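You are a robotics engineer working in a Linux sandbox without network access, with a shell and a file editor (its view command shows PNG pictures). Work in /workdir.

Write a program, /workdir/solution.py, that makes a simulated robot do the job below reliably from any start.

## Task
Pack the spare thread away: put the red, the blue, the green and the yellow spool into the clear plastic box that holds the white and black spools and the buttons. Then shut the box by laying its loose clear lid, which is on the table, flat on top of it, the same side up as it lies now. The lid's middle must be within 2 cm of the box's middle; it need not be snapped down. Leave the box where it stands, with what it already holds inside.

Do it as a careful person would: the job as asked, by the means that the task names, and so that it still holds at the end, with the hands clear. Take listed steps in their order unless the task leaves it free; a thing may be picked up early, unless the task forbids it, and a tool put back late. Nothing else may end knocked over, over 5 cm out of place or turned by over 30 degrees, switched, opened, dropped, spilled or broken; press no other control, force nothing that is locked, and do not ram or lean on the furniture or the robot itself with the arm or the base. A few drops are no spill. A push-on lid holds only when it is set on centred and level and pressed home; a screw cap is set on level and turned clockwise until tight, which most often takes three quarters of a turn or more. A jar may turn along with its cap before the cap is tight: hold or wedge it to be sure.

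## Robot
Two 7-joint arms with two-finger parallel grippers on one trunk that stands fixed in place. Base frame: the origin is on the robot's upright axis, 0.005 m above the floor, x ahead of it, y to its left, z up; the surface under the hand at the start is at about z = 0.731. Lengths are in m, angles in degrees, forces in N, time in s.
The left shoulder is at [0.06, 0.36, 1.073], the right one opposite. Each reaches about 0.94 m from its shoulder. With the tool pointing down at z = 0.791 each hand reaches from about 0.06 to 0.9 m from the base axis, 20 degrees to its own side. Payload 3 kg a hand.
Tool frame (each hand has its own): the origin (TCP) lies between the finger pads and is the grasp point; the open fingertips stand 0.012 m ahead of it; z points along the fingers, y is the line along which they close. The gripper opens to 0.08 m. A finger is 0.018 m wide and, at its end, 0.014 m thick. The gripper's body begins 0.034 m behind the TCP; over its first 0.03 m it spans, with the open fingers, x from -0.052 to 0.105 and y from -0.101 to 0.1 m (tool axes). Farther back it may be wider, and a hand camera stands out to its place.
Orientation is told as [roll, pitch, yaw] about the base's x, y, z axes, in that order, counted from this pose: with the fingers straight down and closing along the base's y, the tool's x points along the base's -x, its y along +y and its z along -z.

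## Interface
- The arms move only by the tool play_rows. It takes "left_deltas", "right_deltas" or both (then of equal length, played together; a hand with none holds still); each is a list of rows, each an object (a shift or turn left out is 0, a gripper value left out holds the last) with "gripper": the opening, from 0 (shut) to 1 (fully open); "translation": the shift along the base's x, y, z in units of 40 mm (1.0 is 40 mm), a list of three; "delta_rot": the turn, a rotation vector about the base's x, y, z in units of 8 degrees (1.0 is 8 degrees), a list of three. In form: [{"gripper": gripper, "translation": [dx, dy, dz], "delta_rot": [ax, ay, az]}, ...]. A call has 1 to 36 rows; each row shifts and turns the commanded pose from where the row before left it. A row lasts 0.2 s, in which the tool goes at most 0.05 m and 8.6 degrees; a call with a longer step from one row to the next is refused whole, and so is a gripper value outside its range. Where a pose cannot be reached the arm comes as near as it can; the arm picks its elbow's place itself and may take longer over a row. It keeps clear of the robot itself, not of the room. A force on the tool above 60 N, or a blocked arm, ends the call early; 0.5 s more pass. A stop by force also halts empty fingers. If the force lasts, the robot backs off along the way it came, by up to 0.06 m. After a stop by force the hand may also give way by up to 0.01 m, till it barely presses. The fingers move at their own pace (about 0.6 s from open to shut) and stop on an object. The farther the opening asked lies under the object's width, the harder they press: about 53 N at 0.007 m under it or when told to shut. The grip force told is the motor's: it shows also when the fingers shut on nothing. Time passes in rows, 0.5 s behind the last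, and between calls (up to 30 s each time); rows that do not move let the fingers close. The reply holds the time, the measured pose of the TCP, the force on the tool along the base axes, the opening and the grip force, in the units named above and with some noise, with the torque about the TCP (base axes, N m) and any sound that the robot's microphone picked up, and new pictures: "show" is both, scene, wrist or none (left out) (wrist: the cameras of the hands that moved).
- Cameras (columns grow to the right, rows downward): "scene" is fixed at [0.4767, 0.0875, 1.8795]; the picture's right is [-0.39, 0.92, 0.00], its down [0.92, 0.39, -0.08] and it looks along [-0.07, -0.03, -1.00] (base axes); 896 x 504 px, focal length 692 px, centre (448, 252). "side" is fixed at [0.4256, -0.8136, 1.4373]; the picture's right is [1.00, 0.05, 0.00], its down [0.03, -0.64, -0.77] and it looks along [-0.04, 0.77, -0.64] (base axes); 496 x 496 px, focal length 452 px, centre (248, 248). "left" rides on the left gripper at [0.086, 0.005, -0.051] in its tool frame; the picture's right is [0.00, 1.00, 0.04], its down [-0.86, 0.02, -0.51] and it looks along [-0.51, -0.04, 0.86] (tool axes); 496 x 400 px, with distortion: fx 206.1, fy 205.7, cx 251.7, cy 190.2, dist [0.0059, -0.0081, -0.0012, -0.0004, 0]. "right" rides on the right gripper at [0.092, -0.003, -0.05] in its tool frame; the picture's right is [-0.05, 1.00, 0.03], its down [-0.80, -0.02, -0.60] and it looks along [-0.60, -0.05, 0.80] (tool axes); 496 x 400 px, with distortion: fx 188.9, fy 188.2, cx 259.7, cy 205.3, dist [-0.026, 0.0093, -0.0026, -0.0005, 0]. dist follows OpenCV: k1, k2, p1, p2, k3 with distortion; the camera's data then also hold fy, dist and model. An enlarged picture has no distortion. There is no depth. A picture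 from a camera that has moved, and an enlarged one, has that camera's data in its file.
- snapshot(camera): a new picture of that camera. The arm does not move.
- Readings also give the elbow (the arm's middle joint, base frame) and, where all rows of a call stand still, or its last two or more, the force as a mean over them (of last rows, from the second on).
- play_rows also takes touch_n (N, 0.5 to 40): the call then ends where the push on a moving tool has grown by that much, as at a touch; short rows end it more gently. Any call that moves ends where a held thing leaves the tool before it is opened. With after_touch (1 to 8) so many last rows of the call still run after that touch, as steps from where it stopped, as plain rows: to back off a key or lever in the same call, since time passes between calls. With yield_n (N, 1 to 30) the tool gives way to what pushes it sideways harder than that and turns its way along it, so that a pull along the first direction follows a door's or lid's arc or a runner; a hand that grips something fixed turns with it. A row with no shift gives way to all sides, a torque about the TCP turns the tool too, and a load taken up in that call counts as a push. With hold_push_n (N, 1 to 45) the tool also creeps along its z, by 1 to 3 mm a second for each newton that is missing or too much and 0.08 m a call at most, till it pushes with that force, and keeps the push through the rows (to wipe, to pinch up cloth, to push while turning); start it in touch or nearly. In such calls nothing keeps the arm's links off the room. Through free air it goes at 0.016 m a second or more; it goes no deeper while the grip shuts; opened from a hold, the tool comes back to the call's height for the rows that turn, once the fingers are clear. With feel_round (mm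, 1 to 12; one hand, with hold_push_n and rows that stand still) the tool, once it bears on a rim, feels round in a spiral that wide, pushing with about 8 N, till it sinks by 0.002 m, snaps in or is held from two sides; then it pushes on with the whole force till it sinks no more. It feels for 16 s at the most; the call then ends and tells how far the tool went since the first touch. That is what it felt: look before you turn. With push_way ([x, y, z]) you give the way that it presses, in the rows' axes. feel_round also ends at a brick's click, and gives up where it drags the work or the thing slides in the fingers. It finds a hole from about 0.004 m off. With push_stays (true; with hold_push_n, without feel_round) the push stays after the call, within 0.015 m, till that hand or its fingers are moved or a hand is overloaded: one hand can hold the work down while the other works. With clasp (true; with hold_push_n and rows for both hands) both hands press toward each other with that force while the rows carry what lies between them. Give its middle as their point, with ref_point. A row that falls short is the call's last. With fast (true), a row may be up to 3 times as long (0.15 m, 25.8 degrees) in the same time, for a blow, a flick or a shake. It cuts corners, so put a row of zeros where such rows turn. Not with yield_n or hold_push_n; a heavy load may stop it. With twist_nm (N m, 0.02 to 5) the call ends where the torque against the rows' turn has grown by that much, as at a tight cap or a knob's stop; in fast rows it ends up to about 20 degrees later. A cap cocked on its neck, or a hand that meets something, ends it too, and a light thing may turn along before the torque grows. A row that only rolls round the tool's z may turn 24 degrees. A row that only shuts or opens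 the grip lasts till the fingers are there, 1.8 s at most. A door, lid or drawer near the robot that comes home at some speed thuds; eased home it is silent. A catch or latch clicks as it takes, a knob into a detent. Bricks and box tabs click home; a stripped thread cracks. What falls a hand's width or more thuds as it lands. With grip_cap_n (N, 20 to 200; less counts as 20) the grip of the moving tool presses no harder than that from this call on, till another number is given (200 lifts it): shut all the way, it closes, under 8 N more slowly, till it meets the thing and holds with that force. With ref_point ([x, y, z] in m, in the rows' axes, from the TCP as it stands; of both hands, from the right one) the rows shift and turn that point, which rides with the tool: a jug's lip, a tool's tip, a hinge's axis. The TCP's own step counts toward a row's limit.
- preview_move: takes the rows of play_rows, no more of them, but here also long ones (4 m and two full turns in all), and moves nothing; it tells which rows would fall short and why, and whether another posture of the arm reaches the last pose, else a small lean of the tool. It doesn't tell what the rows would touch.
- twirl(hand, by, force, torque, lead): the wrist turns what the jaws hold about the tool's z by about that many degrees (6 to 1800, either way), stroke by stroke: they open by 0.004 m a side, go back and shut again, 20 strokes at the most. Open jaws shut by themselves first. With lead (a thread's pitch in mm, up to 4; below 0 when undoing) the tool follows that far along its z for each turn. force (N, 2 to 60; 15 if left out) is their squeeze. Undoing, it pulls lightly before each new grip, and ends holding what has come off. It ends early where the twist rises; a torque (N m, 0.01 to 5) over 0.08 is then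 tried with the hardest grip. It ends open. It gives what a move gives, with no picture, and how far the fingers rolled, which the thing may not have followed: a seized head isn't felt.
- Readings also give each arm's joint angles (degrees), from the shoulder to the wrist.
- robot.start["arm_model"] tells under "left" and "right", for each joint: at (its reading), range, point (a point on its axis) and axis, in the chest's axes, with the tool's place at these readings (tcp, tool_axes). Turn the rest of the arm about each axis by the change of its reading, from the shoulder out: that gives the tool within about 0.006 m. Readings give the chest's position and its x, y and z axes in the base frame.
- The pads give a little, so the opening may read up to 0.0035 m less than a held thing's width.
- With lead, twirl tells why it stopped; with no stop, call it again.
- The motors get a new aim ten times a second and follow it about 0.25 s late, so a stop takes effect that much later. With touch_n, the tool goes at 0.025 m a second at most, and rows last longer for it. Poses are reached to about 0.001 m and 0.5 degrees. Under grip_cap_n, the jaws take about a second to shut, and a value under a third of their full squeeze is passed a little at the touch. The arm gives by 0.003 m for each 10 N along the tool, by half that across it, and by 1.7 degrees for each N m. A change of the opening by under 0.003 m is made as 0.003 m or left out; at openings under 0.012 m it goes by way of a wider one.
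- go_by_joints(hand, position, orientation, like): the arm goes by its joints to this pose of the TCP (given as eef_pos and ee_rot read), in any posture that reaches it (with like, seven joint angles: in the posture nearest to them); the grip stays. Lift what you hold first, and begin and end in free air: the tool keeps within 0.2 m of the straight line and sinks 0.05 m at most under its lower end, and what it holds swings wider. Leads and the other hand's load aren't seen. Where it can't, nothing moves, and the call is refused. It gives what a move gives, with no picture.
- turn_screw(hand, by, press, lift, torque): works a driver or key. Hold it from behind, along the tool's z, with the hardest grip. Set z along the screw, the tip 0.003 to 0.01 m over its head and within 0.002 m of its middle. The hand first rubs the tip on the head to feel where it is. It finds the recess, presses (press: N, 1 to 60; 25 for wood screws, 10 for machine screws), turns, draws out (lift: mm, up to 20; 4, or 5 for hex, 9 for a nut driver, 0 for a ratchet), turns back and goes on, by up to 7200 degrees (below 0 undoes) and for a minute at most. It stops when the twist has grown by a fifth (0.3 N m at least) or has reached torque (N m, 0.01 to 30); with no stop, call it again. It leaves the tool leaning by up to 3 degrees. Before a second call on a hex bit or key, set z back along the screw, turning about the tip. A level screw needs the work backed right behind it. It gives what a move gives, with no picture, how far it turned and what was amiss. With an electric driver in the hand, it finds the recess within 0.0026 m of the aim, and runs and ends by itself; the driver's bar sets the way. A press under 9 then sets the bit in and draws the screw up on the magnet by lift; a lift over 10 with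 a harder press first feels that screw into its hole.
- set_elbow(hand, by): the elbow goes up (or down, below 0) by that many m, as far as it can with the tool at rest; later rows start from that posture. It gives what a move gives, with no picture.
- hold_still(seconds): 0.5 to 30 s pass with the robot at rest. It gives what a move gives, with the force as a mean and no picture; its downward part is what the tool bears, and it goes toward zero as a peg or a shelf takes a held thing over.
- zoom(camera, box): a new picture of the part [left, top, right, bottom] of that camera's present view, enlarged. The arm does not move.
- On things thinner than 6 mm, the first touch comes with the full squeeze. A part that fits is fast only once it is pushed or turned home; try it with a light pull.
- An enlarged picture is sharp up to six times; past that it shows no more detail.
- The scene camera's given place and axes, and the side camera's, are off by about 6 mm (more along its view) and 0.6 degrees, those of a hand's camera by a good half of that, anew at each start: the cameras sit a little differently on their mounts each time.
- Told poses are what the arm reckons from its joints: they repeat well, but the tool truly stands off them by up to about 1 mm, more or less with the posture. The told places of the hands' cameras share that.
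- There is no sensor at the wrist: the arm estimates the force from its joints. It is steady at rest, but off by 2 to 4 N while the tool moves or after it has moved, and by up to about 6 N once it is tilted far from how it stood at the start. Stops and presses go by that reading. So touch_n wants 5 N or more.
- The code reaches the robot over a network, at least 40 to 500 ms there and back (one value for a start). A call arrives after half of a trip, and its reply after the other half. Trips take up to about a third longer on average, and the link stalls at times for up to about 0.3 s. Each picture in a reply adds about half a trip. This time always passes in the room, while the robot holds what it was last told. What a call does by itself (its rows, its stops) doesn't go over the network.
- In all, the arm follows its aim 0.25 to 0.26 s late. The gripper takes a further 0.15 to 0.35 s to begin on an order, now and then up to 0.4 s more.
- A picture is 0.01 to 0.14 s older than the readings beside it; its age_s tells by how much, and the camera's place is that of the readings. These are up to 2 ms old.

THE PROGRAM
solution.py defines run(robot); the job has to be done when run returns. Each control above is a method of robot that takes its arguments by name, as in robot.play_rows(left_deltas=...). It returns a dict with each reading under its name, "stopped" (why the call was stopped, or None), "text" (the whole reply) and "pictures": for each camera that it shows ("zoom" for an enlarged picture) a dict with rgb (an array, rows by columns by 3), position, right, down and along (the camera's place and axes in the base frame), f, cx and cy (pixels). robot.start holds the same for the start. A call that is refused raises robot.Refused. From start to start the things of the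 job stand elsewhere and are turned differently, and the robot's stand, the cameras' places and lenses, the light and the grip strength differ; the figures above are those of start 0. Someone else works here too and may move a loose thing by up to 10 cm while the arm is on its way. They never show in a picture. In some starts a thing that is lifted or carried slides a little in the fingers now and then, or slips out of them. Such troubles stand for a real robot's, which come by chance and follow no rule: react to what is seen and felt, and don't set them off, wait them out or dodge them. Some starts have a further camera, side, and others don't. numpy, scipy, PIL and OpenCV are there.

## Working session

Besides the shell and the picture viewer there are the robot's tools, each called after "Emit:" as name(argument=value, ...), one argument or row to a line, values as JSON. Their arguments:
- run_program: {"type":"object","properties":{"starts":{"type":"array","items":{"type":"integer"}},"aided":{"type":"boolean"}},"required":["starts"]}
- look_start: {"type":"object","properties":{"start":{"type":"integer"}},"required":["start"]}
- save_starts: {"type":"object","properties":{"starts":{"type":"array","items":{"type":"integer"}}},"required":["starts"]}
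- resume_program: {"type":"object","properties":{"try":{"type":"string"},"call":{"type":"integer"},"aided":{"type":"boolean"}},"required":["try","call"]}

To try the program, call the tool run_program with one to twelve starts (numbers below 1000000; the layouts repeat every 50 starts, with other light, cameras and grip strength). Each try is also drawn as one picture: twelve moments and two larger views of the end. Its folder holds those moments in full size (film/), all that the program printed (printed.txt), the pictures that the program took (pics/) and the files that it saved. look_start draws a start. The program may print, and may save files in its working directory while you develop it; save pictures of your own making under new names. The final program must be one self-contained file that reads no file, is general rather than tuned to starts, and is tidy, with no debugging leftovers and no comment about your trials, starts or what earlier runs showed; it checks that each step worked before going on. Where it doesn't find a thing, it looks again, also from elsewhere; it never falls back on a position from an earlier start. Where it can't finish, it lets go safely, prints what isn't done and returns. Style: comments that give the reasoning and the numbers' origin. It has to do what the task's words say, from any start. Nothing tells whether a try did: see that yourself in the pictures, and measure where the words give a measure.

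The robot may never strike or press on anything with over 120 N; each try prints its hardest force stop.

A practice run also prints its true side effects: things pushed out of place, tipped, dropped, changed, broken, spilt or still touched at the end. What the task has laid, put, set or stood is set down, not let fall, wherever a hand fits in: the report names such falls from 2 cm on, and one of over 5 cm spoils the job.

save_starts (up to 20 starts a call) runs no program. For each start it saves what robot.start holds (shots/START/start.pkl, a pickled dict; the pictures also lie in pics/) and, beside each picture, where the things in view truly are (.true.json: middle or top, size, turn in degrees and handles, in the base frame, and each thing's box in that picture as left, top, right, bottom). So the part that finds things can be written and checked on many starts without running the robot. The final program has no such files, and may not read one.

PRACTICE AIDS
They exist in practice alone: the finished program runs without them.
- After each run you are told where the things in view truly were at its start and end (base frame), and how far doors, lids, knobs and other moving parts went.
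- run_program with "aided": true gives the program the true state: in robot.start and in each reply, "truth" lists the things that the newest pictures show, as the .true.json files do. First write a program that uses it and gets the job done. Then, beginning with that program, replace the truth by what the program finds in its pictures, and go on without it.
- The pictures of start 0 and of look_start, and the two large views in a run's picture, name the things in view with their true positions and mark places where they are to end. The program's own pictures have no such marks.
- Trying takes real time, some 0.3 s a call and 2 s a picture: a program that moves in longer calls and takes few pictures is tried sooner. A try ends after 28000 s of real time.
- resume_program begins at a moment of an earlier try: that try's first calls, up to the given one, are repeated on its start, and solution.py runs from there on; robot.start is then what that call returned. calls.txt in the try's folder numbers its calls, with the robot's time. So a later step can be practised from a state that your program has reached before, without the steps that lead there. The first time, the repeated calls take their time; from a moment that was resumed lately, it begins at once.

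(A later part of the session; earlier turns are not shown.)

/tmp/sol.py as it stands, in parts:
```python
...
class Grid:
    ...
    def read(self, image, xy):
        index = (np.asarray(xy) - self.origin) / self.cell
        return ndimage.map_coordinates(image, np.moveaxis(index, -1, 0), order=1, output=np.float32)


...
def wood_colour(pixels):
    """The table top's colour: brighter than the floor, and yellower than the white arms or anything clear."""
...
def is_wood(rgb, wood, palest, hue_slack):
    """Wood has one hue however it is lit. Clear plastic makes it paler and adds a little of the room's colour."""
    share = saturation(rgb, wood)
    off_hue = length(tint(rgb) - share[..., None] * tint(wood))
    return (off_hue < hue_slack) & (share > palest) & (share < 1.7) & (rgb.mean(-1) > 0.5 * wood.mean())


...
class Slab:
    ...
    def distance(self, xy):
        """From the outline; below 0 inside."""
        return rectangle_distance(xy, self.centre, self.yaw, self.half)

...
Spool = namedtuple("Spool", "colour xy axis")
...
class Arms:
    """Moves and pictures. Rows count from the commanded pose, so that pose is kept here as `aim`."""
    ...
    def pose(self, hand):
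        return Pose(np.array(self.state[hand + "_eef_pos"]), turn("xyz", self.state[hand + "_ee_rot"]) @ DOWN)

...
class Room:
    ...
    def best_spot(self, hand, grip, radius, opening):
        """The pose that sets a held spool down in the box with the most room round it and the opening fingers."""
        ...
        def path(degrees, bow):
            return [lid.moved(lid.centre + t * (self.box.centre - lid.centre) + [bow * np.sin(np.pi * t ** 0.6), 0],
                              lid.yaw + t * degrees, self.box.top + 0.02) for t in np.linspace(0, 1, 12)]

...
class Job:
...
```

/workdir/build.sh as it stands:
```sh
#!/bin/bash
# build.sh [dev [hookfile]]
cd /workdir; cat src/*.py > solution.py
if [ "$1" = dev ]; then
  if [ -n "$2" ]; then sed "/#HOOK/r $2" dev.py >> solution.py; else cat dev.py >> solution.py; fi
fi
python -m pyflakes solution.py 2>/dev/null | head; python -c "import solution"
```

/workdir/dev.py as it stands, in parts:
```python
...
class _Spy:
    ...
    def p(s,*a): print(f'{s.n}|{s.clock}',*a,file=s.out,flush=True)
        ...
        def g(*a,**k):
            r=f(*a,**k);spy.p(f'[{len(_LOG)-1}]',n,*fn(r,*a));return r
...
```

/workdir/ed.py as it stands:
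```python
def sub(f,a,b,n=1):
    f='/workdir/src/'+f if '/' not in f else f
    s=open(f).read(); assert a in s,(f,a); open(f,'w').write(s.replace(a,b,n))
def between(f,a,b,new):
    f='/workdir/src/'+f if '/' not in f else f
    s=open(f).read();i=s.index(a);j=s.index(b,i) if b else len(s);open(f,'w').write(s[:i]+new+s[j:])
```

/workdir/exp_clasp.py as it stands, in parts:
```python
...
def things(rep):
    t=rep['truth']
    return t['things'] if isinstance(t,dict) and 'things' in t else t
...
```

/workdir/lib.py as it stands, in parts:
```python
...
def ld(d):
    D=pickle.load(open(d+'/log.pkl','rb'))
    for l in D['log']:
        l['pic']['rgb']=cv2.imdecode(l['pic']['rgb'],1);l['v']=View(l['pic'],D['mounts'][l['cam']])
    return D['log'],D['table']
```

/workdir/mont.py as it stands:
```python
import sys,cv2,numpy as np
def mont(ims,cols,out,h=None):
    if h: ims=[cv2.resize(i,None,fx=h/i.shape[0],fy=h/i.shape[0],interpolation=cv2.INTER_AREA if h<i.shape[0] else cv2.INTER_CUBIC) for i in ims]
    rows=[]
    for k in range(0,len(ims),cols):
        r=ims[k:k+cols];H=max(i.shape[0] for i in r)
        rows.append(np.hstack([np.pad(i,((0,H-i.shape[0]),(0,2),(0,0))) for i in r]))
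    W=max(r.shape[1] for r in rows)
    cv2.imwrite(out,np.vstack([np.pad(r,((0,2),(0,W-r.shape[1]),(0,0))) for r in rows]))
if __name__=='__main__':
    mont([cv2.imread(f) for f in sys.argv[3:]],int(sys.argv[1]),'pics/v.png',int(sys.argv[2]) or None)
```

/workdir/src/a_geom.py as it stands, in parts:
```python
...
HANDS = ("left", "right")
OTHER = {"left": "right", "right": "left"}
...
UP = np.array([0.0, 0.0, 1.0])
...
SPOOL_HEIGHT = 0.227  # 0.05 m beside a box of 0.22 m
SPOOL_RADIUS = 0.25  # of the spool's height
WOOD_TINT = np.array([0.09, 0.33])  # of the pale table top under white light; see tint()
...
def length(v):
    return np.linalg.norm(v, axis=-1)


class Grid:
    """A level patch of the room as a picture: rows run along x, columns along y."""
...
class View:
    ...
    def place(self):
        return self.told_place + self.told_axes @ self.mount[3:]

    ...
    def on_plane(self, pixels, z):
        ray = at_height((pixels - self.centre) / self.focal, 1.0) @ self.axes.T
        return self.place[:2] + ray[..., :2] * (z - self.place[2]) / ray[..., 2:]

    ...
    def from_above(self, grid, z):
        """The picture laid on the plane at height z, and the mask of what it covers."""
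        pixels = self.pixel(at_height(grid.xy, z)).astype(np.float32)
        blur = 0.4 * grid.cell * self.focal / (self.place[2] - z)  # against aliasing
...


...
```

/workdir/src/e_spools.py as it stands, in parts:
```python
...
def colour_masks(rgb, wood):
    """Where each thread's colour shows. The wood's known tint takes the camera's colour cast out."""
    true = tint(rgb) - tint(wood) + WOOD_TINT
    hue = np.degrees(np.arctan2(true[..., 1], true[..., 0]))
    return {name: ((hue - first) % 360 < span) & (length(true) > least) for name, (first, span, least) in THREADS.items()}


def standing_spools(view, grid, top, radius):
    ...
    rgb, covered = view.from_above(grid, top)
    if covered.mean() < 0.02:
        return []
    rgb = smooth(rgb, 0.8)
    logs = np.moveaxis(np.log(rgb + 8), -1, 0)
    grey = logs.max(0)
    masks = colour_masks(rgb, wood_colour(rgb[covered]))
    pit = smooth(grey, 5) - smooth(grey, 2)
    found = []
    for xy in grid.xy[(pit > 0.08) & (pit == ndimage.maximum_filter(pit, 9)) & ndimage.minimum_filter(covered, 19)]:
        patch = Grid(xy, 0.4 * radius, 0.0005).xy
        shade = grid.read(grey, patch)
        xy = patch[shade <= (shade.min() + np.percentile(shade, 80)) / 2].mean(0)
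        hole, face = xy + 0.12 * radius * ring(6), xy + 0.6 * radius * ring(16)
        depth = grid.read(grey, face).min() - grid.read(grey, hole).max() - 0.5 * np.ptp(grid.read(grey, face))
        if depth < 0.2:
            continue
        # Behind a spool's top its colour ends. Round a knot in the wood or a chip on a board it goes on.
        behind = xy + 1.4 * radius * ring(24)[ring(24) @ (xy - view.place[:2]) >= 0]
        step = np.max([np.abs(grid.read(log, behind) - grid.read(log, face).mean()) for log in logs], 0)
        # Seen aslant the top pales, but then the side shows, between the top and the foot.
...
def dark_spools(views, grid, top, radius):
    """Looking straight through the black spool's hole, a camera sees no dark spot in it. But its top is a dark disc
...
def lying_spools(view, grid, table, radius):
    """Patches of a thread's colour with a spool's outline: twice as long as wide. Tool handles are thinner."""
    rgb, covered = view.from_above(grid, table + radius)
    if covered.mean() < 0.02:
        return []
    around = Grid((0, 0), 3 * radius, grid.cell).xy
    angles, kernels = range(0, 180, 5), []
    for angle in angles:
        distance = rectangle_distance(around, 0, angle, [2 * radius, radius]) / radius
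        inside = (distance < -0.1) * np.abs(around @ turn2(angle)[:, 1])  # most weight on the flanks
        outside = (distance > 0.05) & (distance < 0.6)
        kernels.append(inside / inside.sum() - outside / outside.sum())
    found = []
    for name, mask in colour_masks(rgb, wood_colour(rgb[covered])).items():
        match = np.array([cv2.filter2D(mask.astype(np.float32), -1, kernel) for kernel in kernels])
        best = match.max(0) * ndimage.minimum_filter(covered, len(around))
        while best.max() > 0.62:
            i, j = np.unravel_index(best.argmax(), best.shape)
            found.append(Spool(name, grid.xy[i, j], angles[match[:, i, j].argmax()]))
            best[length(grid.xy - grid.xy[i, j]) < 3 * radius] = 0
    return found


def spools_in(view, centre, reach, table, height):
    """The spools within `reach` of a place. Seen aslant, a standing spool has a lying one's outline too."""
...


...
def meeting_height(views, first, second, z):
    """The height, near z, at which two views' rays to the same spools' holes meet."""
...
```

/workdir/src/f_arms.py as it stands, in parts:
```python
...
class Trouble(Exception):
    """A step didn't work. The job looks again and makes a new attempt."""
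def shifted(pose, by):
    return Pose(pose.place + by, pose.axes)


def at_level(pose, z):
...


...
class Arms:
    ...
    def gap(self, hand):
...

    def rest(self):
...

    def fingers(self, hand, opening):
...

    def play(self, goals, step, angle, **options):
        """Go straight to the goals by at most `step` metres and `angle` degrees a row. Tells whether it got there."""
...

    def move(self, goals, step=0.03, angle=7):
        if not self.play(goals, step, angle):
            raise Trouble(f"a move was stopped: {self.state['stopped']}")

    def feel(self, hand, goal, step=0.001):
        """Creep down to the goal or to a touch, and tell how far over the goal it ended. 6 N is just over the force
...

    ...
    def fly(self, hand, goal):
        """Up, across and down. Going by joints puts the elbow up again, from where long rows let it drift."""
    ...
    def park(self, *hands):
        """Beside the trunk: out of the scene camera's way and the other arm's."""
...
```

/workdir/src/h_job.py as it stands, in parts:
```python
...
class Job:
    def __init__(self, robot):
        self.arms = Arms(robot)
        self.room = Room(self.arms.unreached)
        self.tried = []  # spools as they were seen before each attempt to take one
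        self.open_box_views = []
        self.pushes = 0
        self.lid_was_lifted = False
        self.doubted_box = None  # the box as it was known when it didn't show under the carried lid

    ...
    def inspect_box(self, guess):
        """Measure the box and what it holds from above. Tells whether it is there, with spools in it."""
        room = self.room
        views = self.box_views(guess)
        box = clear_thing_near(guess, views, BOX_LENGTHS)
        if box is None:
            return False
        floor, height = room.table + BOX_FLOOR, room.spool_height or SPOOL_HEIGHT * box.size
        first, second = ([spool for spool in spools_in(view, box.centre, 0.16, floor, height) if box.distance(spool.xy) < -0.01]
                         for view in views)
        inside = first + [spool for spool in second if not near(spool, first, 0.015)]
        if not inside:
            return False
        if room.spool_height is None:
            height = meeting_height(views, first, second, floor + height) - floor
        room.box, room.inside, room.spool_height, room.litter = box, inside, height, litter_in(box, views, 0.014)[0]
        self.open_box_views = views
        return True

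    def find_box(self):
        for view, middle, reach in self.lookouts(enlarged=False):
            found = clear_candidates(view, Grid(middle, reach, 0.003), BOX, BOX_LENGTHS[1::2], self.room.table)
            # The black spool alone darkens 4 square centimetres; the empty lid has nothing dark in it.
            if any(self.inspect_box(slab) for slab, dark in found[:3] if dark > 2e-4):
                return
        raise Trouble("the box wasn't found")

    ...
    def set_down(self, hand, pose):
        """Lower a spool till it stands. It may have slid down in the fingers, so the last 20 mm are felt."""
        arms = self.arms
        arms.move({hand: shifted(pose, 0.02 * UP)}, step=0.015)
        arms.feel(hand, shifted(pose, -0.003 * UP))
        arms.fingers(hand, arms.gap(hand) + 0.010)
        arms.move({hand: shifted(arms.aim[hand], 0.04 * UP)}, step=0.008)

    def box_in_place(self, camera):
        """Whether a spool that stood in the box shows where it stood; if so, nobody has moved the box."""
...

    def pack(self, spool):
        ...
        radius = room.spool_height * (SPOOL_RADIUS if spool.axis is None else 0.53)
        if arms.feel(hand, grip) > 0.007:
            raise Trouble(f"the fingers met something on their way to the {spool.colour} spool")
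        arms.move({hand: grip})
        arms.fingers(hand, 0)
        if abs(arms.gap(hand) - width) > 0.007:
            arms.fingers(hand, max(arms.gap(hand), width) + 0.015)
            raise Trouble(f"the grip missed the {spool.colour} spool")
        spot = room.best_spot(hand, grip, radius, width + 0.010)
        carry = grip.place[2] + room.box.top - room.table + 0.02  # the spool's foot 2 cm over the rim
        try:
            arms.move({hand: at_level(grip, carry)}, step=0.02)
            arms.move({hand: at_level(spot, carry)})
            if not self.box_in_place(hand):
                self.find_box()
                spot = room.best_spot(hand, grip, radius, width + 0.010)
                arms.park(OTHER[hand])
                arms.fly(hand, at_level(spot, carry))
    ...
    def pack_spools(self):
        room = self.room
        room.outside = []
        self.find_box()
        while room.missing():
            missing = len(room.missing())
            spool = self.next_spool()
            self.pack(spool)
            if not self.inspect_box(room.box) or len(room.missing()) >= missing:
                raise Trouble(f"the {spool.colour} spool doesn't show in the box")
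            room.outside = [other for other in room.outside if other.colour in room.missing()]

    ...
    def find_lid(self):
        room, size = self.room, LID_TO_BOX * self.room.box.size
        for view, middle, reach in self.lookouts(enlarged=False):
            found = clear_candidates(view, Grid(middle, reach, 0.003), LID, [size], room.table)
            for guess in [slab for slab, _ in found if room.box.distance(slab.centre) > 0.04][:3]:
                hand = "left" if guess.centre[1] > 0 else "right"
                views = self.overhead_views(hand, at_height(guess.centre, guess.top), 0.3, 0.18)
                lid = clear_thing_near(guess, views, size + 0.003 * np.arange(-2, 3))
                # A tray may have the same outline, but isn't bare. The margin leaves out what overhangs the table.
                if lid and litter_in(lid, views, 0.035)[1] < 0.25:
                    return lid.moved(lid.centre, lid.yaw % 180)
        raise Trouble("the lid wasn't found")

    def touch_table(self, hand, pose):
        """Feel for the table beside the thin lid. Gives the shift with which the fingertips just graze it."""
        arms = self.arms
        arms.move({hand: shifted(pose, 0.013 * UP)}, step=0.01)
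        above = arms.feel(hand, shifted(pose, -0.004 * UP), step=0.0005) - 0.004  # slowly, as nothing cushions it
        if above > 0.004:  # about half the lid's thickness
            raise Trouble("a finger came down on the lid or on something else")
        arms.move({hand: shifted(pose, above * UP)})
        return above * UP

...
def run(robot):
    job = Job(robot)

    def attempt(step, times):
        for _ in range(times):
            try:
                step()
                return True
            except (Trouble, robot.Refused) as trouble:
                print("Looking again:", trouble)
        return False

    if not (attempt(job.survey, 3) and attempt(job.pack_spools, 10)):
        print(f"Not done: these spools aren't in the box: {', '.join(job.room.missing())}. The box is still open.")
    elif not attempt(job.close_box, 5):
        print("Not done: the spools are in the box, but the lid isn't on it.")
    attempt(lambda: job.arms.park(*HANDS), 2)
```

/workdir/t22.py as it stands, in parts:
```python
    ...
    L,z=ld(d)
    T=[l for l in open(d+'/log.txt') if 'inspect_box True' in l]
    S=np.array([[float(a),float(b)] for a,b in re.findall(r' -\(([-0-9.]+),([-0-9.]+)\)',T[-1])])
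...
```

```bash
cd /workdir && cat > /tmp/e.py <<'E'
import sys;sys.path.insert(0,'/workdir')
from ed import *
sub('e_spools.py','''    """Patches of a thread's colour with a spool's outline: twice as long as wide. Tool handles are thinner."""''','''    """Patches of a thread's colour on wood, with a spool's outline: twice as long as wide. Tool handles are thinner."""''')
sub('e_spools.py','''    found = []
    for name, mask in colour_masks(rgb, wood_colour(rgb[covered])).items():
        match = np.array([cv2.filter2D(mask.astype(np.float32), -1, kernel) for kernel in kernels])
        best = match.max(0) * ndimage.minimum_filter(covered, len(around))
''','''    wood = wood_colour(rgb[covered])
    on_wood = ndimage.uniform_filter(np.float32(is_wood(rgb, wood, 0.2, 0.14)), len(around)) > 0.3
    found = []
    for name, mask in colour_masks(rgb, wood).items():
        match = np.array([cv2.filter2D(np.float32(mask), -1, kernel) for kernel in kernels])
        best = match.max(0) * on_wood * ndimage.minimum_filter(covered, len(around))
''')
sub('h_job.py','''        if not inside:
            return False
        if room.spool_height is None:
            height = meeting_height(views, first, second, floor + height) - floor
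''','''        if room.spool_height is None:
            height = meeting_height(views, first, second, floor + height) - floor
        for spool in dark_spools(views, Grid(box.centre, 0.16, 0.001), floor + height, SPOOL_RADIUS * height):
            if box.distance(spool.xy) < -0.01 and all(length(spool.xy - other.xy) > 0.015 for other in inside):
                inside.append(spool)
        if not inside:
            return False
''')
sub('h_job.py','''            for guess in [slab''','''            found.sort(key=lambda candidate: candidate[1] > SOMETHING_DARK)
            for guess in [slab''')
sub('h_job.py','''            # The black spool alone darkens 4 square centimetres; the empty lid has nothing dark in it.
''','')
sub('h_job.py','dark > 2e-4','dark > SOMETHING_DARK')
sub('a_geom.py','''
WOOD_TINT''','''SOMETHING_DARK = 2e-4  # half the area of the black spool's top; the box has more in it and the lid has less

WOOD_TINT''')
sub('f_arms.py','''    def move(self, goals, step=0.03, angle=7):
        if not self.play(goals, step, angle):
            raise Trouble(f"a move was stopped: {self.state['stopped']}")
''','''    def move(self, goals, step=0.03, angle=7, **options):
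        if not self.play(goals, step, angle, **options):
            raise Trouble(f"a move was stopped: {self.state['stopped']}")

    def lower(self, goals):
        """Go down among things. No touch is expected, so one of twice the force estimate's worst error ends the step."""
        self.move(goals, step=0.004, touch_n=12)
''')
sub('h_job.py','''        self.open_box_views = []
''','''        self.held = None  # the hand that has a spool and the pose in which it took it
        self.open_box_views = []
''')
sub('h_job.py','''        arms.move({hand: shifted(pose, 0.02 * UP)}, step=0.015)
        arms.feel(hand, shifted(pose, -0.003 * UP))
        arms.fingers(hand, arms.gap(hand) + 0.010)
        arms.move({hand: shifted(arms.aim[hand], 0.04 * UP)}, step=0.008)
''','''        arms.lower({hand: shifted(pose, 0.02 * UP)})
        arms.feel(hand, shifted(pose, -0.003 * UP))
        arms.fingers(hand, arms.gap(hand) + 0.010)
        self.held = None
        arms.move({hand: shifted(arms.aim[hand], 0.04 * UP)}, step=0.008)

    def put_back(self):
        """A spool that is still in the fingers after a failed step goes back to where it came from."""
        if self.held:
            hand, grip = self.held
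            self.arms.rest()  # empty fingers need time to shut
            if self.arms.gap(hand) > SPOOL_RADIUS * self.room.spool_height:
                self.arms.park(OTHER[hand])
                self.arms.fly(hand, shifted(grip, 0.1 * UP))
                self.set_down(hand, grip)
            self.held = None
''')
sub('h_job.py','''        arms.move({hand: shifted(pose, 0.013 * UP)}, step=0.01)
''','''        arms.lower({hand: shifted(pose, 0.013 * UP)})
''')
between('h_job.py','''        spot = room.best_spot(hand, grip, radius, width + 0.010)
        carry''','''        room.outside = []
        self.find_box()''','''        self.held = hand, grip
        spot = room.best_spot(hand, grip, radius, width + 0.010)
        carry = grip.place[2] + room.box.top - room.table + 0.02  # the spool's foot 2 cm over the rim
        arms.move({hand: at_level(grip, carry)}, step=0.02)
        arms.move({hand: at_level(spot, carry)})
        if not self.box_in_place(hand):
            self.find_box()
            spot = room.best_spot(hand, grip, radius, width + 0.010)
            arms.park(OTHER[hand])
            arms.fly(hand, at_level(spot, carry))
        if arms.gap(hand) < width / 2:
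            raise Trouble(f"the {spool.colour} spool slipped out")
        self.set_down(hand, spot)

    def pack_spools(self):
        room = self.room
        self.put_back()
''')
sub('h_job.py','''    attempt(lambda: job.arms.park(*HANDS), 2)''','''    attempt(job.put_back, 2)
    attempt(lambda: job.arms.park(*HANDS), 2)''')
E
python /tmp/e.py; cat > t26.py <<'E'
from lib import *
from t14 import room
from multiprocessing import Pool
cv2.setNumThreads(1)
def f(d):
    L,z=ld(d);m,lid=room(int(d.split('start')[1])%50);h=m.box.size*SPOOL_HEIGHT;r='';ims=[]
    for i,l in enumerate(L[:21]):
        if i in(0,14):continue
        v=l['v'];c=v.on_plane(np.array(v.rgb.shape[1::-1])/2,z)
        for s in spools_in(v,c,.3,z,h):
            if s.colour and not [o for o in m.outside if o.colour==s.colour and length(o.xy-s.xy)<.05]:
                r+=f' {i}{l["cam"][0]}:{s.colour[0]}{"" if s.axis is None else "L"}({s.xy[0]:.2f},{s.xy[1]:.2f})'
                ims.append(v.from_above(Grid(s.xy,.06,.001),z+(h if s.axis is None else h/4))[0].astype(np.uint8)[...,::-1])
    return d[9:]+r,ims
import os;print(os.cpu_count())
R=Pool(4).map(f,sorted(glob.glob('runs/01[56]*')))
for r,_ in R: print(r)
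mont(sum([i for _,i in R],[]),10,'pics/v.png',None)
E
cat t14.py | head -20; time python t26.py
```

```text
from lib import *
import json
def room(s):
    T=json.load(open(f'shots/{s}/pics/000_scene.true.json'));T=T if isinstance(T,list) else T['things']
    for c in('left','right','side'):
        try: U=json.load(open(f'shots/{s}/pics/000_{c}.true.json'));T+=U if isinstance(U,list) else U['things']
        except Exception: pass
    b=[t for t in T if t['name']=='clear sewing box'][0];l=[t for t in T if t['name']=='sewing box lid'][0]
    m=Room([]);m.table=b['foot_top_z'][0];m.box=Slab(BOX,b['centre'][:2],b['yaw'],b['size'][0],m.table);m.spool_height=.05
    return m,Slab(LID,l['centre'][:2],l['yaw']%180,l['size'][0]-.003,m.table)
if __name__=='__main__':
  m,lid=room(6);print(m.table,lid.centre,lid.yaw,lid.half,m.box.centre,m.box.yaw)
  for k in range(4):
    for hand in HANDS:
        print(k,hand,*[f"lean {lean}: {m.clearance(p,OPEN):.3f} {posture(hand,p)[0]:.3f} {posture(hand,p)[1]:.0f} f{m.fault(hand,p):.3f};" for lean in(2,-20,-35,-50) for p in[edge_pose(lid,k,.016,lean)]])
2
start12 1l:y(0.40,0.47) 1l:g(0.51,0.34) 2r:gL(0.61,0.01) 3s:b(0.34,0.30) 3s:r(0.35,0.40) 3s:y(0.40,0.47) 3s:g(0.51,0.34) 4s:b(0.34,0.30) 6l:y(0.40,0.47) 6l:g(0.51,0.34) 7l:y(0.40,0.47) 7l:g(0.51,0.34) 7l:rL(0.35,0.40) 8l:b(0.34,0.30) 8l:g(0.51,0.34) 9l:b(0.34,0.30) 9l:r(0.35,0.40) 9l:y(0.40,0.47) 9l:g(0.51,0.34) 10r:gL(0.61,0.01) 11r:yL(0.68,-0.33) 11r:yL(0.68,-0.29) 15l:b(0.34,0.30) 16l:b(0.34,0.30) 17s:b(0.34,0.30) 17s:r(0.35,0.40) 17s:y(0.40,0.47) 17s:g(0.51,0.34) 19r:b(0.34,0.30) 20r:b(0.34,0.30)
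start13 1l:g(0.38,0.31) 1l:r(0.39,0.16) 1l:b(0.40,0.51) 1l:y(0.48,0.50) 2r:rL(0.37,-0.52) 2r:rL(0.36,-0.48) 3s:g(0.38,0.31) 3s:r(0.39,0.16) 3s:b(0.40,0.51) 3s:y(0.48,0.50) 4s:r(0.39,0.16) 5s:rL(0.37,-0.46) 6l:g(0.38,0.31) 6l:r(0.39,0.16) 6l:b(0.40,0.51) 6l:y(0.48,0.50) 7l:g(0.38,0.31) 7l:b(0.40,0.51) 7l:y(0.48,0.50) 8l:g(0.38,0.31) 8l:r(0.39,0.16) 9l:g(0.38,0.31) 9l:r(0.39,0.16) 9l:b(0.40,0.51) 9l:y(0.48,0.50) 11r:yL(0.69,-0.23) 12r:y(0.69,-0.21) 15l:g(0.38,0.31) 15l:r(0.39,0.16) 16l:g(0.38,0.31) 16l:r(0.39,0.16) 17s:g(0.38,0.31) 17s:r(0.39,0.16) 17s:b(0.40,0.51) 17s:y(0.48,0.50) 18s:r(0.39,0.16) 19l:r(0.39,0.16) 20l:r(0.39,0.16)
start14 1l:y(0.40,0.41) 1l:b(0.41,0.50) 1l:g(0.43,0.23) 1l:r(0.48,0.35) 3s:y(0.40,0.41) 3s:b(0.41,0.50) 3s:g(0.43,0.23) 3s:r(0.48,0.35) 4s:g(0.43,0.23) 6l:y(0.40,0.41) 6l:b(0.41,0.50) 6l:g(0.43,0.23) 6l:r(0.48,0.35) 7l:y(0.40,0.41) 7l:b(0.41,0.50) 7l:g(0.43,0.23) 7l:r(0.48,0.35) 8l:y(0.40,0.41) 8l:g(0.43,0.23) 8l:r(0.48,0.35) 9l:y(0.40,0.41) 9l:b(0.41,0.50) 9l:g(0.43,0.23) 9l:r(0.48,0.35) 10r:bL(0.91,-0.19) 15l:g(0.43,0.23) 16l:g(0.43,0.23) 17s:y(0.40,0.41) 17s:b(0.41,0.50) 17s:g(0.43,0.23) 17s:r(0.48,0.35) 18s:g(0.43,0.23) 19r:g(0.43,0.23) 20r:g(0.43,0.24)
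start15 1l:r(0.48,0.36) 1l:y(0.50,0.43) 1l:g(0.56,0.49) 1l:b(0.65,0.37) 2r:bL(0.92,-0.19) 2r:yL(0.34,-0.44) 3s:r(0.48,0.36) 3s:y(0.50,0.43) 3s:g(0.56,0.49) 3s:b(0.65,0.37) 6l:r(0.48,0.36) 6l:y(0.50,0.43) 6l:g(0.56,0.49) 6l:b(0.65,0.37) 7l:r(0.48,0.36) 7l:y(0.50,0.43) 7l:g(0.56,0.49) 7l:b(0.65,0.37) 8l:r(0.48,0.36) 8l:y(0.50,0.43) 8l:g(0.56,0.49) 8l:b(0.65,0.37) 9l:r(0.48,0.36) 9l:y(0.50,0.43) 9l:b(0.65,0.37) 10r:rL(0.74,0.03) 11r:yL(0.69,-0.30) 15l:r(0.48,0.36) 16l:r(0.48,0.37) 17s:r(0.48,0.36) 17s:y(0.50,0.43) 17s:g(0.56,0.49) 17s:b(0.65,0.37) 17s:yL(0.75,0.06) 19l:r(0.48,0.36) 20l:r(0.48,0.36)
start16 1l:r(0.43,0.13) 1l:g(0.46,0.36) 1l:y(0.47,0.47) 1l:b(0.64,0.40) 2r:bL(0.87,-0.20) 3s:r(0.43,0.13) 3s:g(0.46,0.36) 3s:y(0.47,0.47) 3s:b(0.64,0.40) 4s:r(0.43,0.13) 6l:r(0.43,0.13) 6l:g(0.46,0.36) 6l:y(0.47,0.47) 6l:b(0.64,0.40) 7l:g(0.46,0.36) 7l:y(0.47,0.47) 7l:b(0.65,0.40) 7l:b(0.74,0.31) 8l:r(0.43,0.13) 8l:g(0.46,0.36) 8l:b(0.64,0.40) 9l:r(0.43,0.13) 9l:g(0.46,0.36) 9l:y(0.47,0.47) 10r:bL(0.87,-0.20) 11r:bL(0.87,-0.19) 11r:yL(0.65,-0.31) 13r:yL(0.70,0.04) 15l:r(0.43,0.13) 16l:r(0.43,0.13) 17s:r(0.43,0.13) 17s:g(0.46,0.36) 17s:y(0.47,0.47) 17s:b(0.64,0.40) 18s:r(0.43,0.13) 19r:r(0.43,0.12) 20r:r(0.43,0.13)
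start17 1l:y(0.46,0.54) 1l:g(0.50,0.40) 2r:rL(0.42,-0.50) 3s:r(0.39,0.24) 3s:y(0.46,0.54) 3s:g(0.50,0.40) 3s:b(0.53,0.34) 4s:r(0.39,0.24) 6l:y(0.46,0.54) 6l:g(0.50,0.40) 6l:b(0.53,0.34) 7l:y(0.46,0.54) 7l:g(0.50,0.40) 7l:b(0.53,0.34) 7l:gL(0.67,0.47) 8l:r(0.39,0.24) 8l:g(0.50,0.40) 8l:b(0.53,0.34) 8l:rL(0.39,-0.08) 9l:r(0.39,0.24) 9l:g(0.50,0.40) 9l:b(0.53,0.34) 11r:yL(0.72,-0.20) 15l:r(0.39,0.24) 16l:r(0.39,0.24) 17s:r(0.39,0.24) 17s:y(0.46,0.54) 17s:g(0.50,0.40) 17s:b(0.53,0.34) 18s:r(0.39,0.24) 19r:r(0.39,0.24) 20r:r(0.39,0.24)
start19 1l:r(0.42,0.42) 1l:b(0.50,0.36) 1l:g(0.56,0.36) 1l:y(0.58,0.43) 3s:r(0.42,0.42) 3s:b(0.50,0.35) 3s:g(0.56,0.36) 3s:y(0.58,0.43) 6l:r(0.42,0.42) 6l:b(0.50,0.36) 6l:g(0.56,0.36) 6l:y(0.58,0.43) 7l:r(0.42,0.42) 7l:b(0.50,0.35) 7l:g(0.56,0.36) 7l:y(0.58,0.43) 8l:b(0.50,0.36) 8l:g(0.56,0.36) 8l:y(0.58,0.43) 8l:b(0.68,0.44) 9l:r(0.42,0.42) 9l:b(0.50,0.36) 9l:g(0.56,0.36) 9l:y(0.58,0.44) 11r:rL(0.32,-0.42) 11r:yL(0.66,-0.22) 13r:gL(0.68,0.06) 17s:r(0.42,0.42) 17s:b(0.50,0.35) 17s:g(0.56,0.36) 17s:y(0.58,0.43) 17s:gL(0.67,0.06) 18s:rL(0.76,-0.30) 18s:rL(0.72,-0.30) 18s:yL(0.66,-0.24) 19l:r(0.42,0.42) 20l:r(0.42,0.42)
start20 1l:y(0.53,0.45) 1l:gL(0.47,0.49) 3s:g(0.47,0.48) 3s:y(0.53,0.45) 3s:b(0.54,0.39) 3s:r(0.61,0.47) 6l:g(0.47,0.48) 6l:y(0.53,0.45) 6l:b(0.54,0.39) 6l:r(0.61,0.47) 6l:gL(0.72,0.44) 7l:g(0.47,0.48) 7l:y(0.53,0.44) 7l:b(0.53,0.39) 7l:rL(0.62,0.49) 8l:y(0.53,0.45) 8l:b(0.54,0.39) 8l:r(0.61,0.47) 8l:b(0.70,0.39) 9l:y(0.53,0.45) 9l:b(0.54,0.39) 9l:yL(0.38,-0.00) 10r:yL(0.37,-0.45) 11r:yL(0.70,-0.25) 13r:yL(0.71,-0.28) 17s:g(0.47,0.48) 17s:y(0.53,0.45) 17s:b(0.54,0.39) 17s:r(0.61,0.47) 19l:g(0.47,0.48) 20l:g(0.47,0.48)
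start20 1l:y(0.53,0.45) 1l:gL(0.47,0.49) 3s:g(0.47,0.48) 3s:y(0.53,0.45) 3s:b(0.54,0.39) 3s:r(0.61,0.47) 6l:g(0.47,0.48) 6l:y(0.53,0.45) 6l:b(0.54,0.39) 6l:r(0.61,0.47) 7l:g(0.47,0.48) 7l:y(0.53,0.44) 7l:b(0.53,0.39) 7l:rL(0.62,0.49) 7l:bL(0.72,0.40) 8l:y(0.53,0.45) 8l:b(0.54,0.39) 8l:r(0.61,0.47) 8l:b(0.70,0.39) 9l:y(0.53,0.45) 9l:b(0.54,0.39) 9l:yL(0.38,-0.00) 10r:yL(0.37,-0.45) 11r:yL(0.70,-0.24) 13r:yL(0.71,-0.28) 17s:g(0.47,0.48) 17s:y(0.53,0.45) 17s:b(0.54,0.39) 17s:r(0.61,0.47) 19l:g(0.47,0.48) 20l:g(0.47,0.48)
start22 1l:r(0.42,0.16) 1l:g(0.42,0.45) 1l:b(0.45,0.36) 1l:y(0.53,0.31) 1l:rL(0.73,0.02) 2r:bL(0.88,-0.20) 3s:r(0.42,0.16) 3s:g(0.42,0.45) 3s:b(0.45,0.36) 3s:y(0.53,0.31) 4s:r(0.42,0.16) 6l:r(0.42,0.16) 6l:g(0.42,0.45) 6l:b(0.45,0.36) 6l:y(0.52,0.31) 7l:g(0.42,0.45) 7l:b(0.45,0.36) 7l:y(0.52,0.31) 8l:r(0.42,0.16) 8l:b(0.45,0.36) 8l:y(0.52,0.31) 8l:rL(0.34,-0.07) 9l:g(0.42,0.45) 9l:b(0.45,0.36) 9l:y(0.52,0.31) 9l:rL(0.40,0.14) 9l:yL(0.70,0.06) 10r:rL(0.73,0.02) 10r:bL(0.87,-0.20) 11r:rL(0.32,-0.39) 11r:yL(0.66,-0.31) 12r:yL(0.70,0.04) 13r:gL(0.68,0.07) 15l:r(0.42,0.16) 15l:b(0.45,0.36) 15l:y(0.52,0.31) 16l:r(0.42,0.16) 16l:b(0.45,0.36) 16l:y(0.52,0.31) 17s:r(0.42,0.16) 17s:g(0.42,0.45) 17s:b(0.45,0.36) 17s:y(0.53,0.31) 18s:r(0.42,0.16) 19r:r(0.42,0.16) 20r:r(0.42,0.16)
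start24 1l:b(0.42,0.24) 1l:r(0.43,0.40) 1l:y(0.44,0.49) 1l:g(0.57,0.47) 3s:b(0.42,0.24) 3s:r(0.43,0.40) 3s:y(0.44,0.49) 3s:g(0.57,0.47) 6l:b(0.42,0.25) 6l:r(0.43,0.40) 6l:y(0.44,0.49) 6l:g(0.57,0.47) 6l:b(0.71,0.43) 7l:b(0.42,0.25) 7l:r(0.43,0.40) 7l:y(0.44,0.49) 7l:g(0.57,0.47) 8l:b(0.42,0.25) 8l:r(0.43,0.40) 8l:g(0.57,0.47) 8l:b(0.71,0.42) 9l:b(0.42,0.25) 9l:r(0.43,0.40) 9l:y(0.44,0.49) 9l:rL(0.39,-0.05) 10r:rL(0.38,-0.46) 10r:rL(0.38,-0.42) 11r:yL(0.71,-0.21) 15l:b(0.42,0.25) 15l:r(0.43,0.40) 16l:b(0.42,0.24) 16l:r(0.43,0.40) 17s:b(0.42,0.25) 17s:r(0.43,0.40) 17s:y(0.44,0.49) 17s:g(0.57,0.47) 19l:b(0.42,0.25) 20l:b(0.42,0.25)
start25 1l:b(0.39,0.28) 1l:g(0.39,0.34) 1l:r(0.40,0.50) 1l:y(0.41,0.45) 2r:yL(0.42,-0.44) 3s:b(0.39,0.28) 3s:g(0.39,0.34) 3s:y(0.41,0.45) 6l:b(0.39,0.28) 6l:g(0.39,0.34) 6l:r(0.40,0.50) 6l:y(0.41,0.45) 7l:b(0.39,0.28) 7l:g(0.39,0.34) 7l:r(0.40,0.50) 7l:y(0.41,0.45) 8l:b(0.39,0.28) 8l:g(0.39,0.34) 8l:b(0.69,0.45) 9l:g(0.39,0.34) 9l:r(0.40,0.50) 9l:y(0.41,0.45) 9l:bL(0.37,0.28) 11r:yL(0.73,-0.16) 12r:yL(0.73,-0.15) 13r:yL(0.74,-0.20) 15l:b(0.39,0.28) 15l:g(0.39,0.34) 15l:y(0.41,0.45) 15l:b(0.69,0.45) 16l:b(0.39,0.28) 16l:g(0.39,0.34) 16l:y(0.41,0.45) 16l:b(0.70,0.45) 17s:b(0.39,0.28) 17s:g(0.39,0.34) 17s:r(0.40,0.50) 17s:y(0.41,0.45) 19l:b(0.38,0.29) 19l:g(0.39,0.34) 20l:b(0.38,0.29)
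start26 1l:b(0.43,0.16) 1l:y(0.49,0.37) 1l:g(0.50,0.27) 1l:r(0.57,0.14) 3s:b(0.43,0.16) 3s:y(0.49,0.37) 3s:g(0.50,0.27) 4s:r(0.57,0.14) 6l:b(0.43,0.17) 6l:y(0.49,0.37) 6l:g(0.50,0.27) 6l:r(0.57,0.14) 6l:yL(0.76,0.01) 7l:b(0.43,0.17) 7l:y(0.49,0.37) 7l:g(0.50,0.27) 7l:r(0.57,0.14) 7l:gL(0.77,0.33) 8l:b(0.43,0.17) 8l:y(0.49,0.37) 8l:g(0.50,0.27) 8l:r(0.57,0.15) 9l:b(0.43,0.17) 9l:y(0.49,0.37) 9l:g(0.50,0.27) 9l:r(0.57,0.15) 9l:yL(0.37,-0.05) 10r:rL(0.77,-0.04) 10r:yL(0.71,-0.41) 11r:gL(0.76,-0.09) 11r:yL(0.71,-0.41) 12r:yL(0.71,-0.41) 15l:b(0.43,0.16) 15l:r(0.57,0.14) 16l:b(0.43,0.16) 16l:r(0.57,0.14) 17s:b(0.43,0.16) 17s:y(0.49,0.37) 17s:g(0.50,0.27) 17s:r(0.57,0.14) 18s:b(0.43,0.16) 18s:g(0.50,0.27) 18s:r(0.57,0.14) 19l:b(0.43,0.17) 20l:b(0.43,0.17)
start27 1l:g(0.43,0.26) 1l:b(0.47,0.21) 1l:y(0.57,0.53) 1l:r(0.61,0.32) 3s:g(0.43,0.26) 3s:b(0.47,0.21) 3s:y(0.57,0.53) 3s:r(0.61,0.32) 4s:g(0.43,0.26) 4s:b(0.47,0.21) 6l:g(0.43,0.26) 6l:b(0.47,0.21) 6l:y(0.57,0.53) 6l:r(0.61,0.32) 7l:g(0.43,0.26) 7l:b(0.48,0.21) 7l:r(0.61,0.32) 7l:bL(0.72,0.45) 7l:yL(0.57,0.54) 8l:g(0.43,0.26) 8l:b(0.47,0.21) 8l:r(0.61,0.32) 9l:g(0.43,0.26) 9l:b(0.47,0.21) 9l:r(0.61,0.31) 11r:yL(0.71,-0.19) 11r:yL(0.92,-0.69) 11r:yL(0.92,-0.74) 12r:yL(0.71,-0.18) 15l:b(0.47,0.21) 16l:b(0.47,0.22) 17s:g(0.43,0.26) 17s:b(0.47,0.21) 17s:y(0.57,0.53) 17s:r(0.61,0.32) 18s:g(0.43,0.26) 18s:b(0.47,0.21) 19l:g(0.43,0.26) 20l:g(0.43,0.26)
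start28 1l:r(0.36,0.40) 1l:g(0.46,0.30) 1l:y(0.54,0.23) 2r:gL(0.99,-0.51) 2r:yL(0.93,-0.17) 3s:r(0.36,0.40) 3s:b(0.38,0.18) 3s:g(0.46,0.30) 3s:y(0.54,0.23) 4s:b(0.38,0.18) 4s:y(0.54,0.23) 6l:r(0.36,0.40) 6l:b(0.38,0.18) 6l:g(0.46,0.30) 6l:y(0.54,0.23) 7l:r(0.36,0.40) 7l:g(0.46,0.30) 7l:y(0.54,0.23) 7l:gL(0.69,0.38) 8l:r(0.36,0.40) 8l:b(0.38,0.18) 8l:g(0.46,0.30) 8l:y(0.54,0.23) 9l:r(0.36,0.40) 9l:g(0.46,0.30) 9l:y(0.54,0.23) 11r:yL(0.93,-0.16) 13r:rL(0.63,0.02) 13r:yL(0.63,0.04) 13r:yL(0.63,-0.29) 13r:yL(0.63,-0.33) 15l:b(0.38,0.18) 16l:b(0.38,0.18) 17s:r(0.36,0.40) 17s:b(0.38,0.18) 17s:g(0.46,0.30) 17s:y(0.54,0.23) 18s:b(0.38,0.18) 18s:g(0.46,0.30) 18s:y(0.54,0.23) 19r:b(0.38,0.18) 20r:b(0.38,0.18)
start29 1l:b(0.38,0.33) 1l:g(0.41,0.26) 1l:r(0.44,0.35) 1l:y(0.56,0.26) 2r:rL(0.68,-0.00) 3s:b(0.38,0.33) 3s:g(0.41,0.26) 3s:r(0.44,0.35) 3s:y(0.56,0.26) 4s:g(0.41,0.26) 4s:y(0.56,0.26) 6l:g(0.41,0.26) 6l:r(0.44,0.35) 6l:y(0.56,0.26) 7l:b(0.38,0.33) 7l:g(0.41,0.26) 7l:r(0.44,0.35) 7l:y(0.56,0.26) 8l:b(0.38,0.33) 8l:g(0.41,0.26) 8l:r(0.44,0.35) 8l:y(0.56,0.26) 8l:rL(0.32,-0.10) 9l:b(0.38,0.33) 9l:g(0.41,0.27) 9l:r(0.44,0.35) 9l:y(0.56,0.26) 10r:rL(0.67,-0.00) 11r:yL(0.65,-0.38) 13r:rL(0.67,-0.01) 15l:b(0.38,0.33) 15l:g(0.41,0.26) 15l:y(0.56,0.26) 16l:b(0.38,0.33) 16l:g(0.41,0.26) 16l:y(0.56,0.26) 17s:b(0.38,0.33) 17s:g(0.41,0.26) 17s:r(0.44,0.35) 17s:y(0.56,0.26) 17s:gL(0.66,0.05) 18s:g(0.41,0.26) 18s:y(0.56,0.26) 19l:b(0.38,0.33) 19l:g(0.41,0.27) 20l:b(0.38,0.33) 20l:g(0.41,0.27)
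real	2m16.269s
user	4m21.504s
sys	0m7.783s
```

View /workdir/pics/v.png

```text
read_image /workdir/pics/v.png failed: ret.returncode=1, ret.stderr=b'convert: the picture is 1230x7503 pixels; each side may be at most 4096\n'
```

```bash
cd /workdir && cat > t26.py <<'E'
from lib import *
import re
from t14 import room
from multiprocessing import Pool
cv2.setNumThreads(1)
def f(d):
    L,z=ld(d);m,lid=room(int(d.split('start')[1])%50);h=m.box.size*SPOOL_HEIGHT;out=[]
    T=np.array([[float(a),float(b)] for a,b in re.findall(r'best_grip .\(([-0-9.]+),([-0-9.]+)\)',open(d+'/log.txt').read())])
    for i,l in enumerate(L[:21]):
        if i in(0,1,14,19,20):continue
        v=l['v'];c=v.on_plane(np.array(v.rgb.shape[1::-1])/2,z)
        for s in spools_in(v,c,.3,z,h):
            if s.colour and length(T-s.xy).min()>.05: out.append((d,i,l['cam'],v,z,h,tuple(s)))
    return out
R=sum(Pool(2).map(f,sorted(glob.glob('runs/01[56]*'))),[])
pickle.dump(R,open('/tmp/false.pkl','wb'))
ims=[]
for d,i,cam,v,z,h,s in R:
    s=Spool(*s);im=np.ascontiguousarray(v.from_above(Grid(s.xy,.06,.001),z+(h if s.axis is None else h/4))[0].astype(np.uint8)[...,::-1])
    cv2.putText(im,f'{cam[0]} {s.colour[0]}{"" if s.axis is None else "L"} {np.degrees(np.arctan2(length(v.place[:2]-s.xy),v.place[2]-z)):.0f}',(2,12),0,.45,(255,255,255),1);ims.append(im)
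mont(ims,12,'pics/v.png',None);print(len(R))
E
python t26.py
```

```text
94
```

View /workdir/pics/v.png

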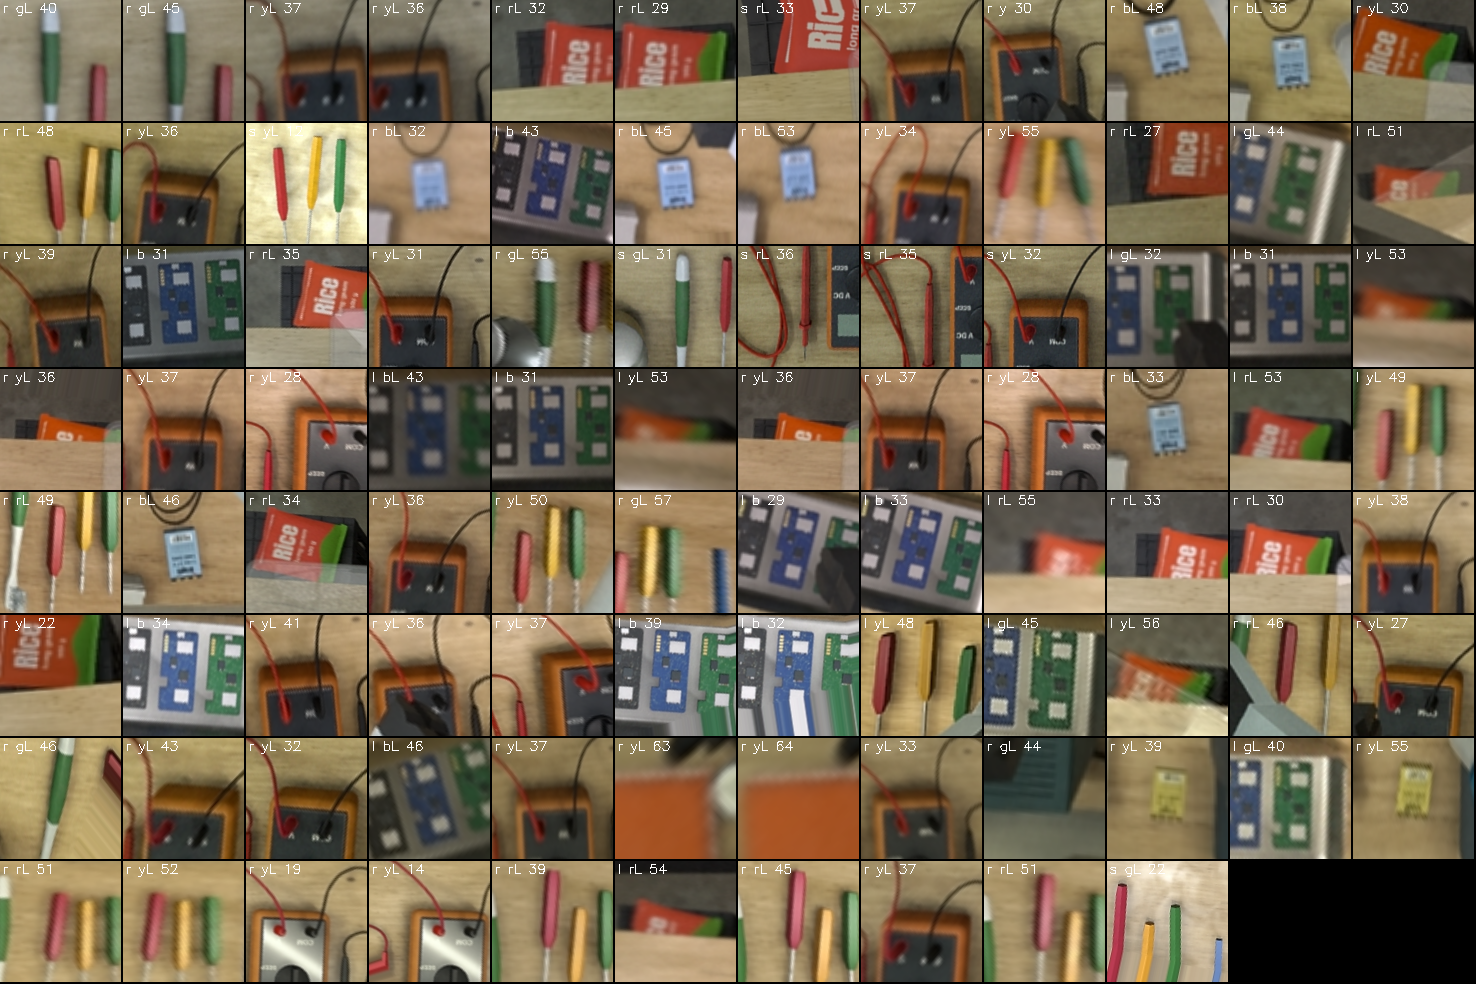

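```bash
cd /workdir && cat > hook_drop.py <<'E'
    Job.close_box=lambda j:None
    _mv=Arms.move;K=dict(n=0,m=0)
    PLAN={1:.25,3:.45,6:1.0}
    def mv(a,goals,*r,**k):
        j=J['j']
        if j.held and _sys._getframe(1).f_code.co_name=='pack':
            h=j.held[0];g=goals[h]
            if length((g.place-a.aim[h].place)[:2])>.02:
                K['n']+=1;t=PLAN.get(K['n'])
                if t:
                    d=g.place-a.aim[h].place;u=d/length(d)
                    _mv(a,{h:shifted(a.aim[h],t*d-.02*u)})
                    a.state=spy.play_rows(**{h+'_deltas':[{'gripper':.6,'translation':(u*.2).tolist()}]*5+[{'gripper':0}]})
                    a.aim[h]=a.pose(h);spy.p('DROPPED',t)
                    raise Trouble('test drop')
        return _mv(a,goals,*r,**k)
    Arms.move=mv
E
./build.sh dev hook_drop.py
```

```text
(no output)
```

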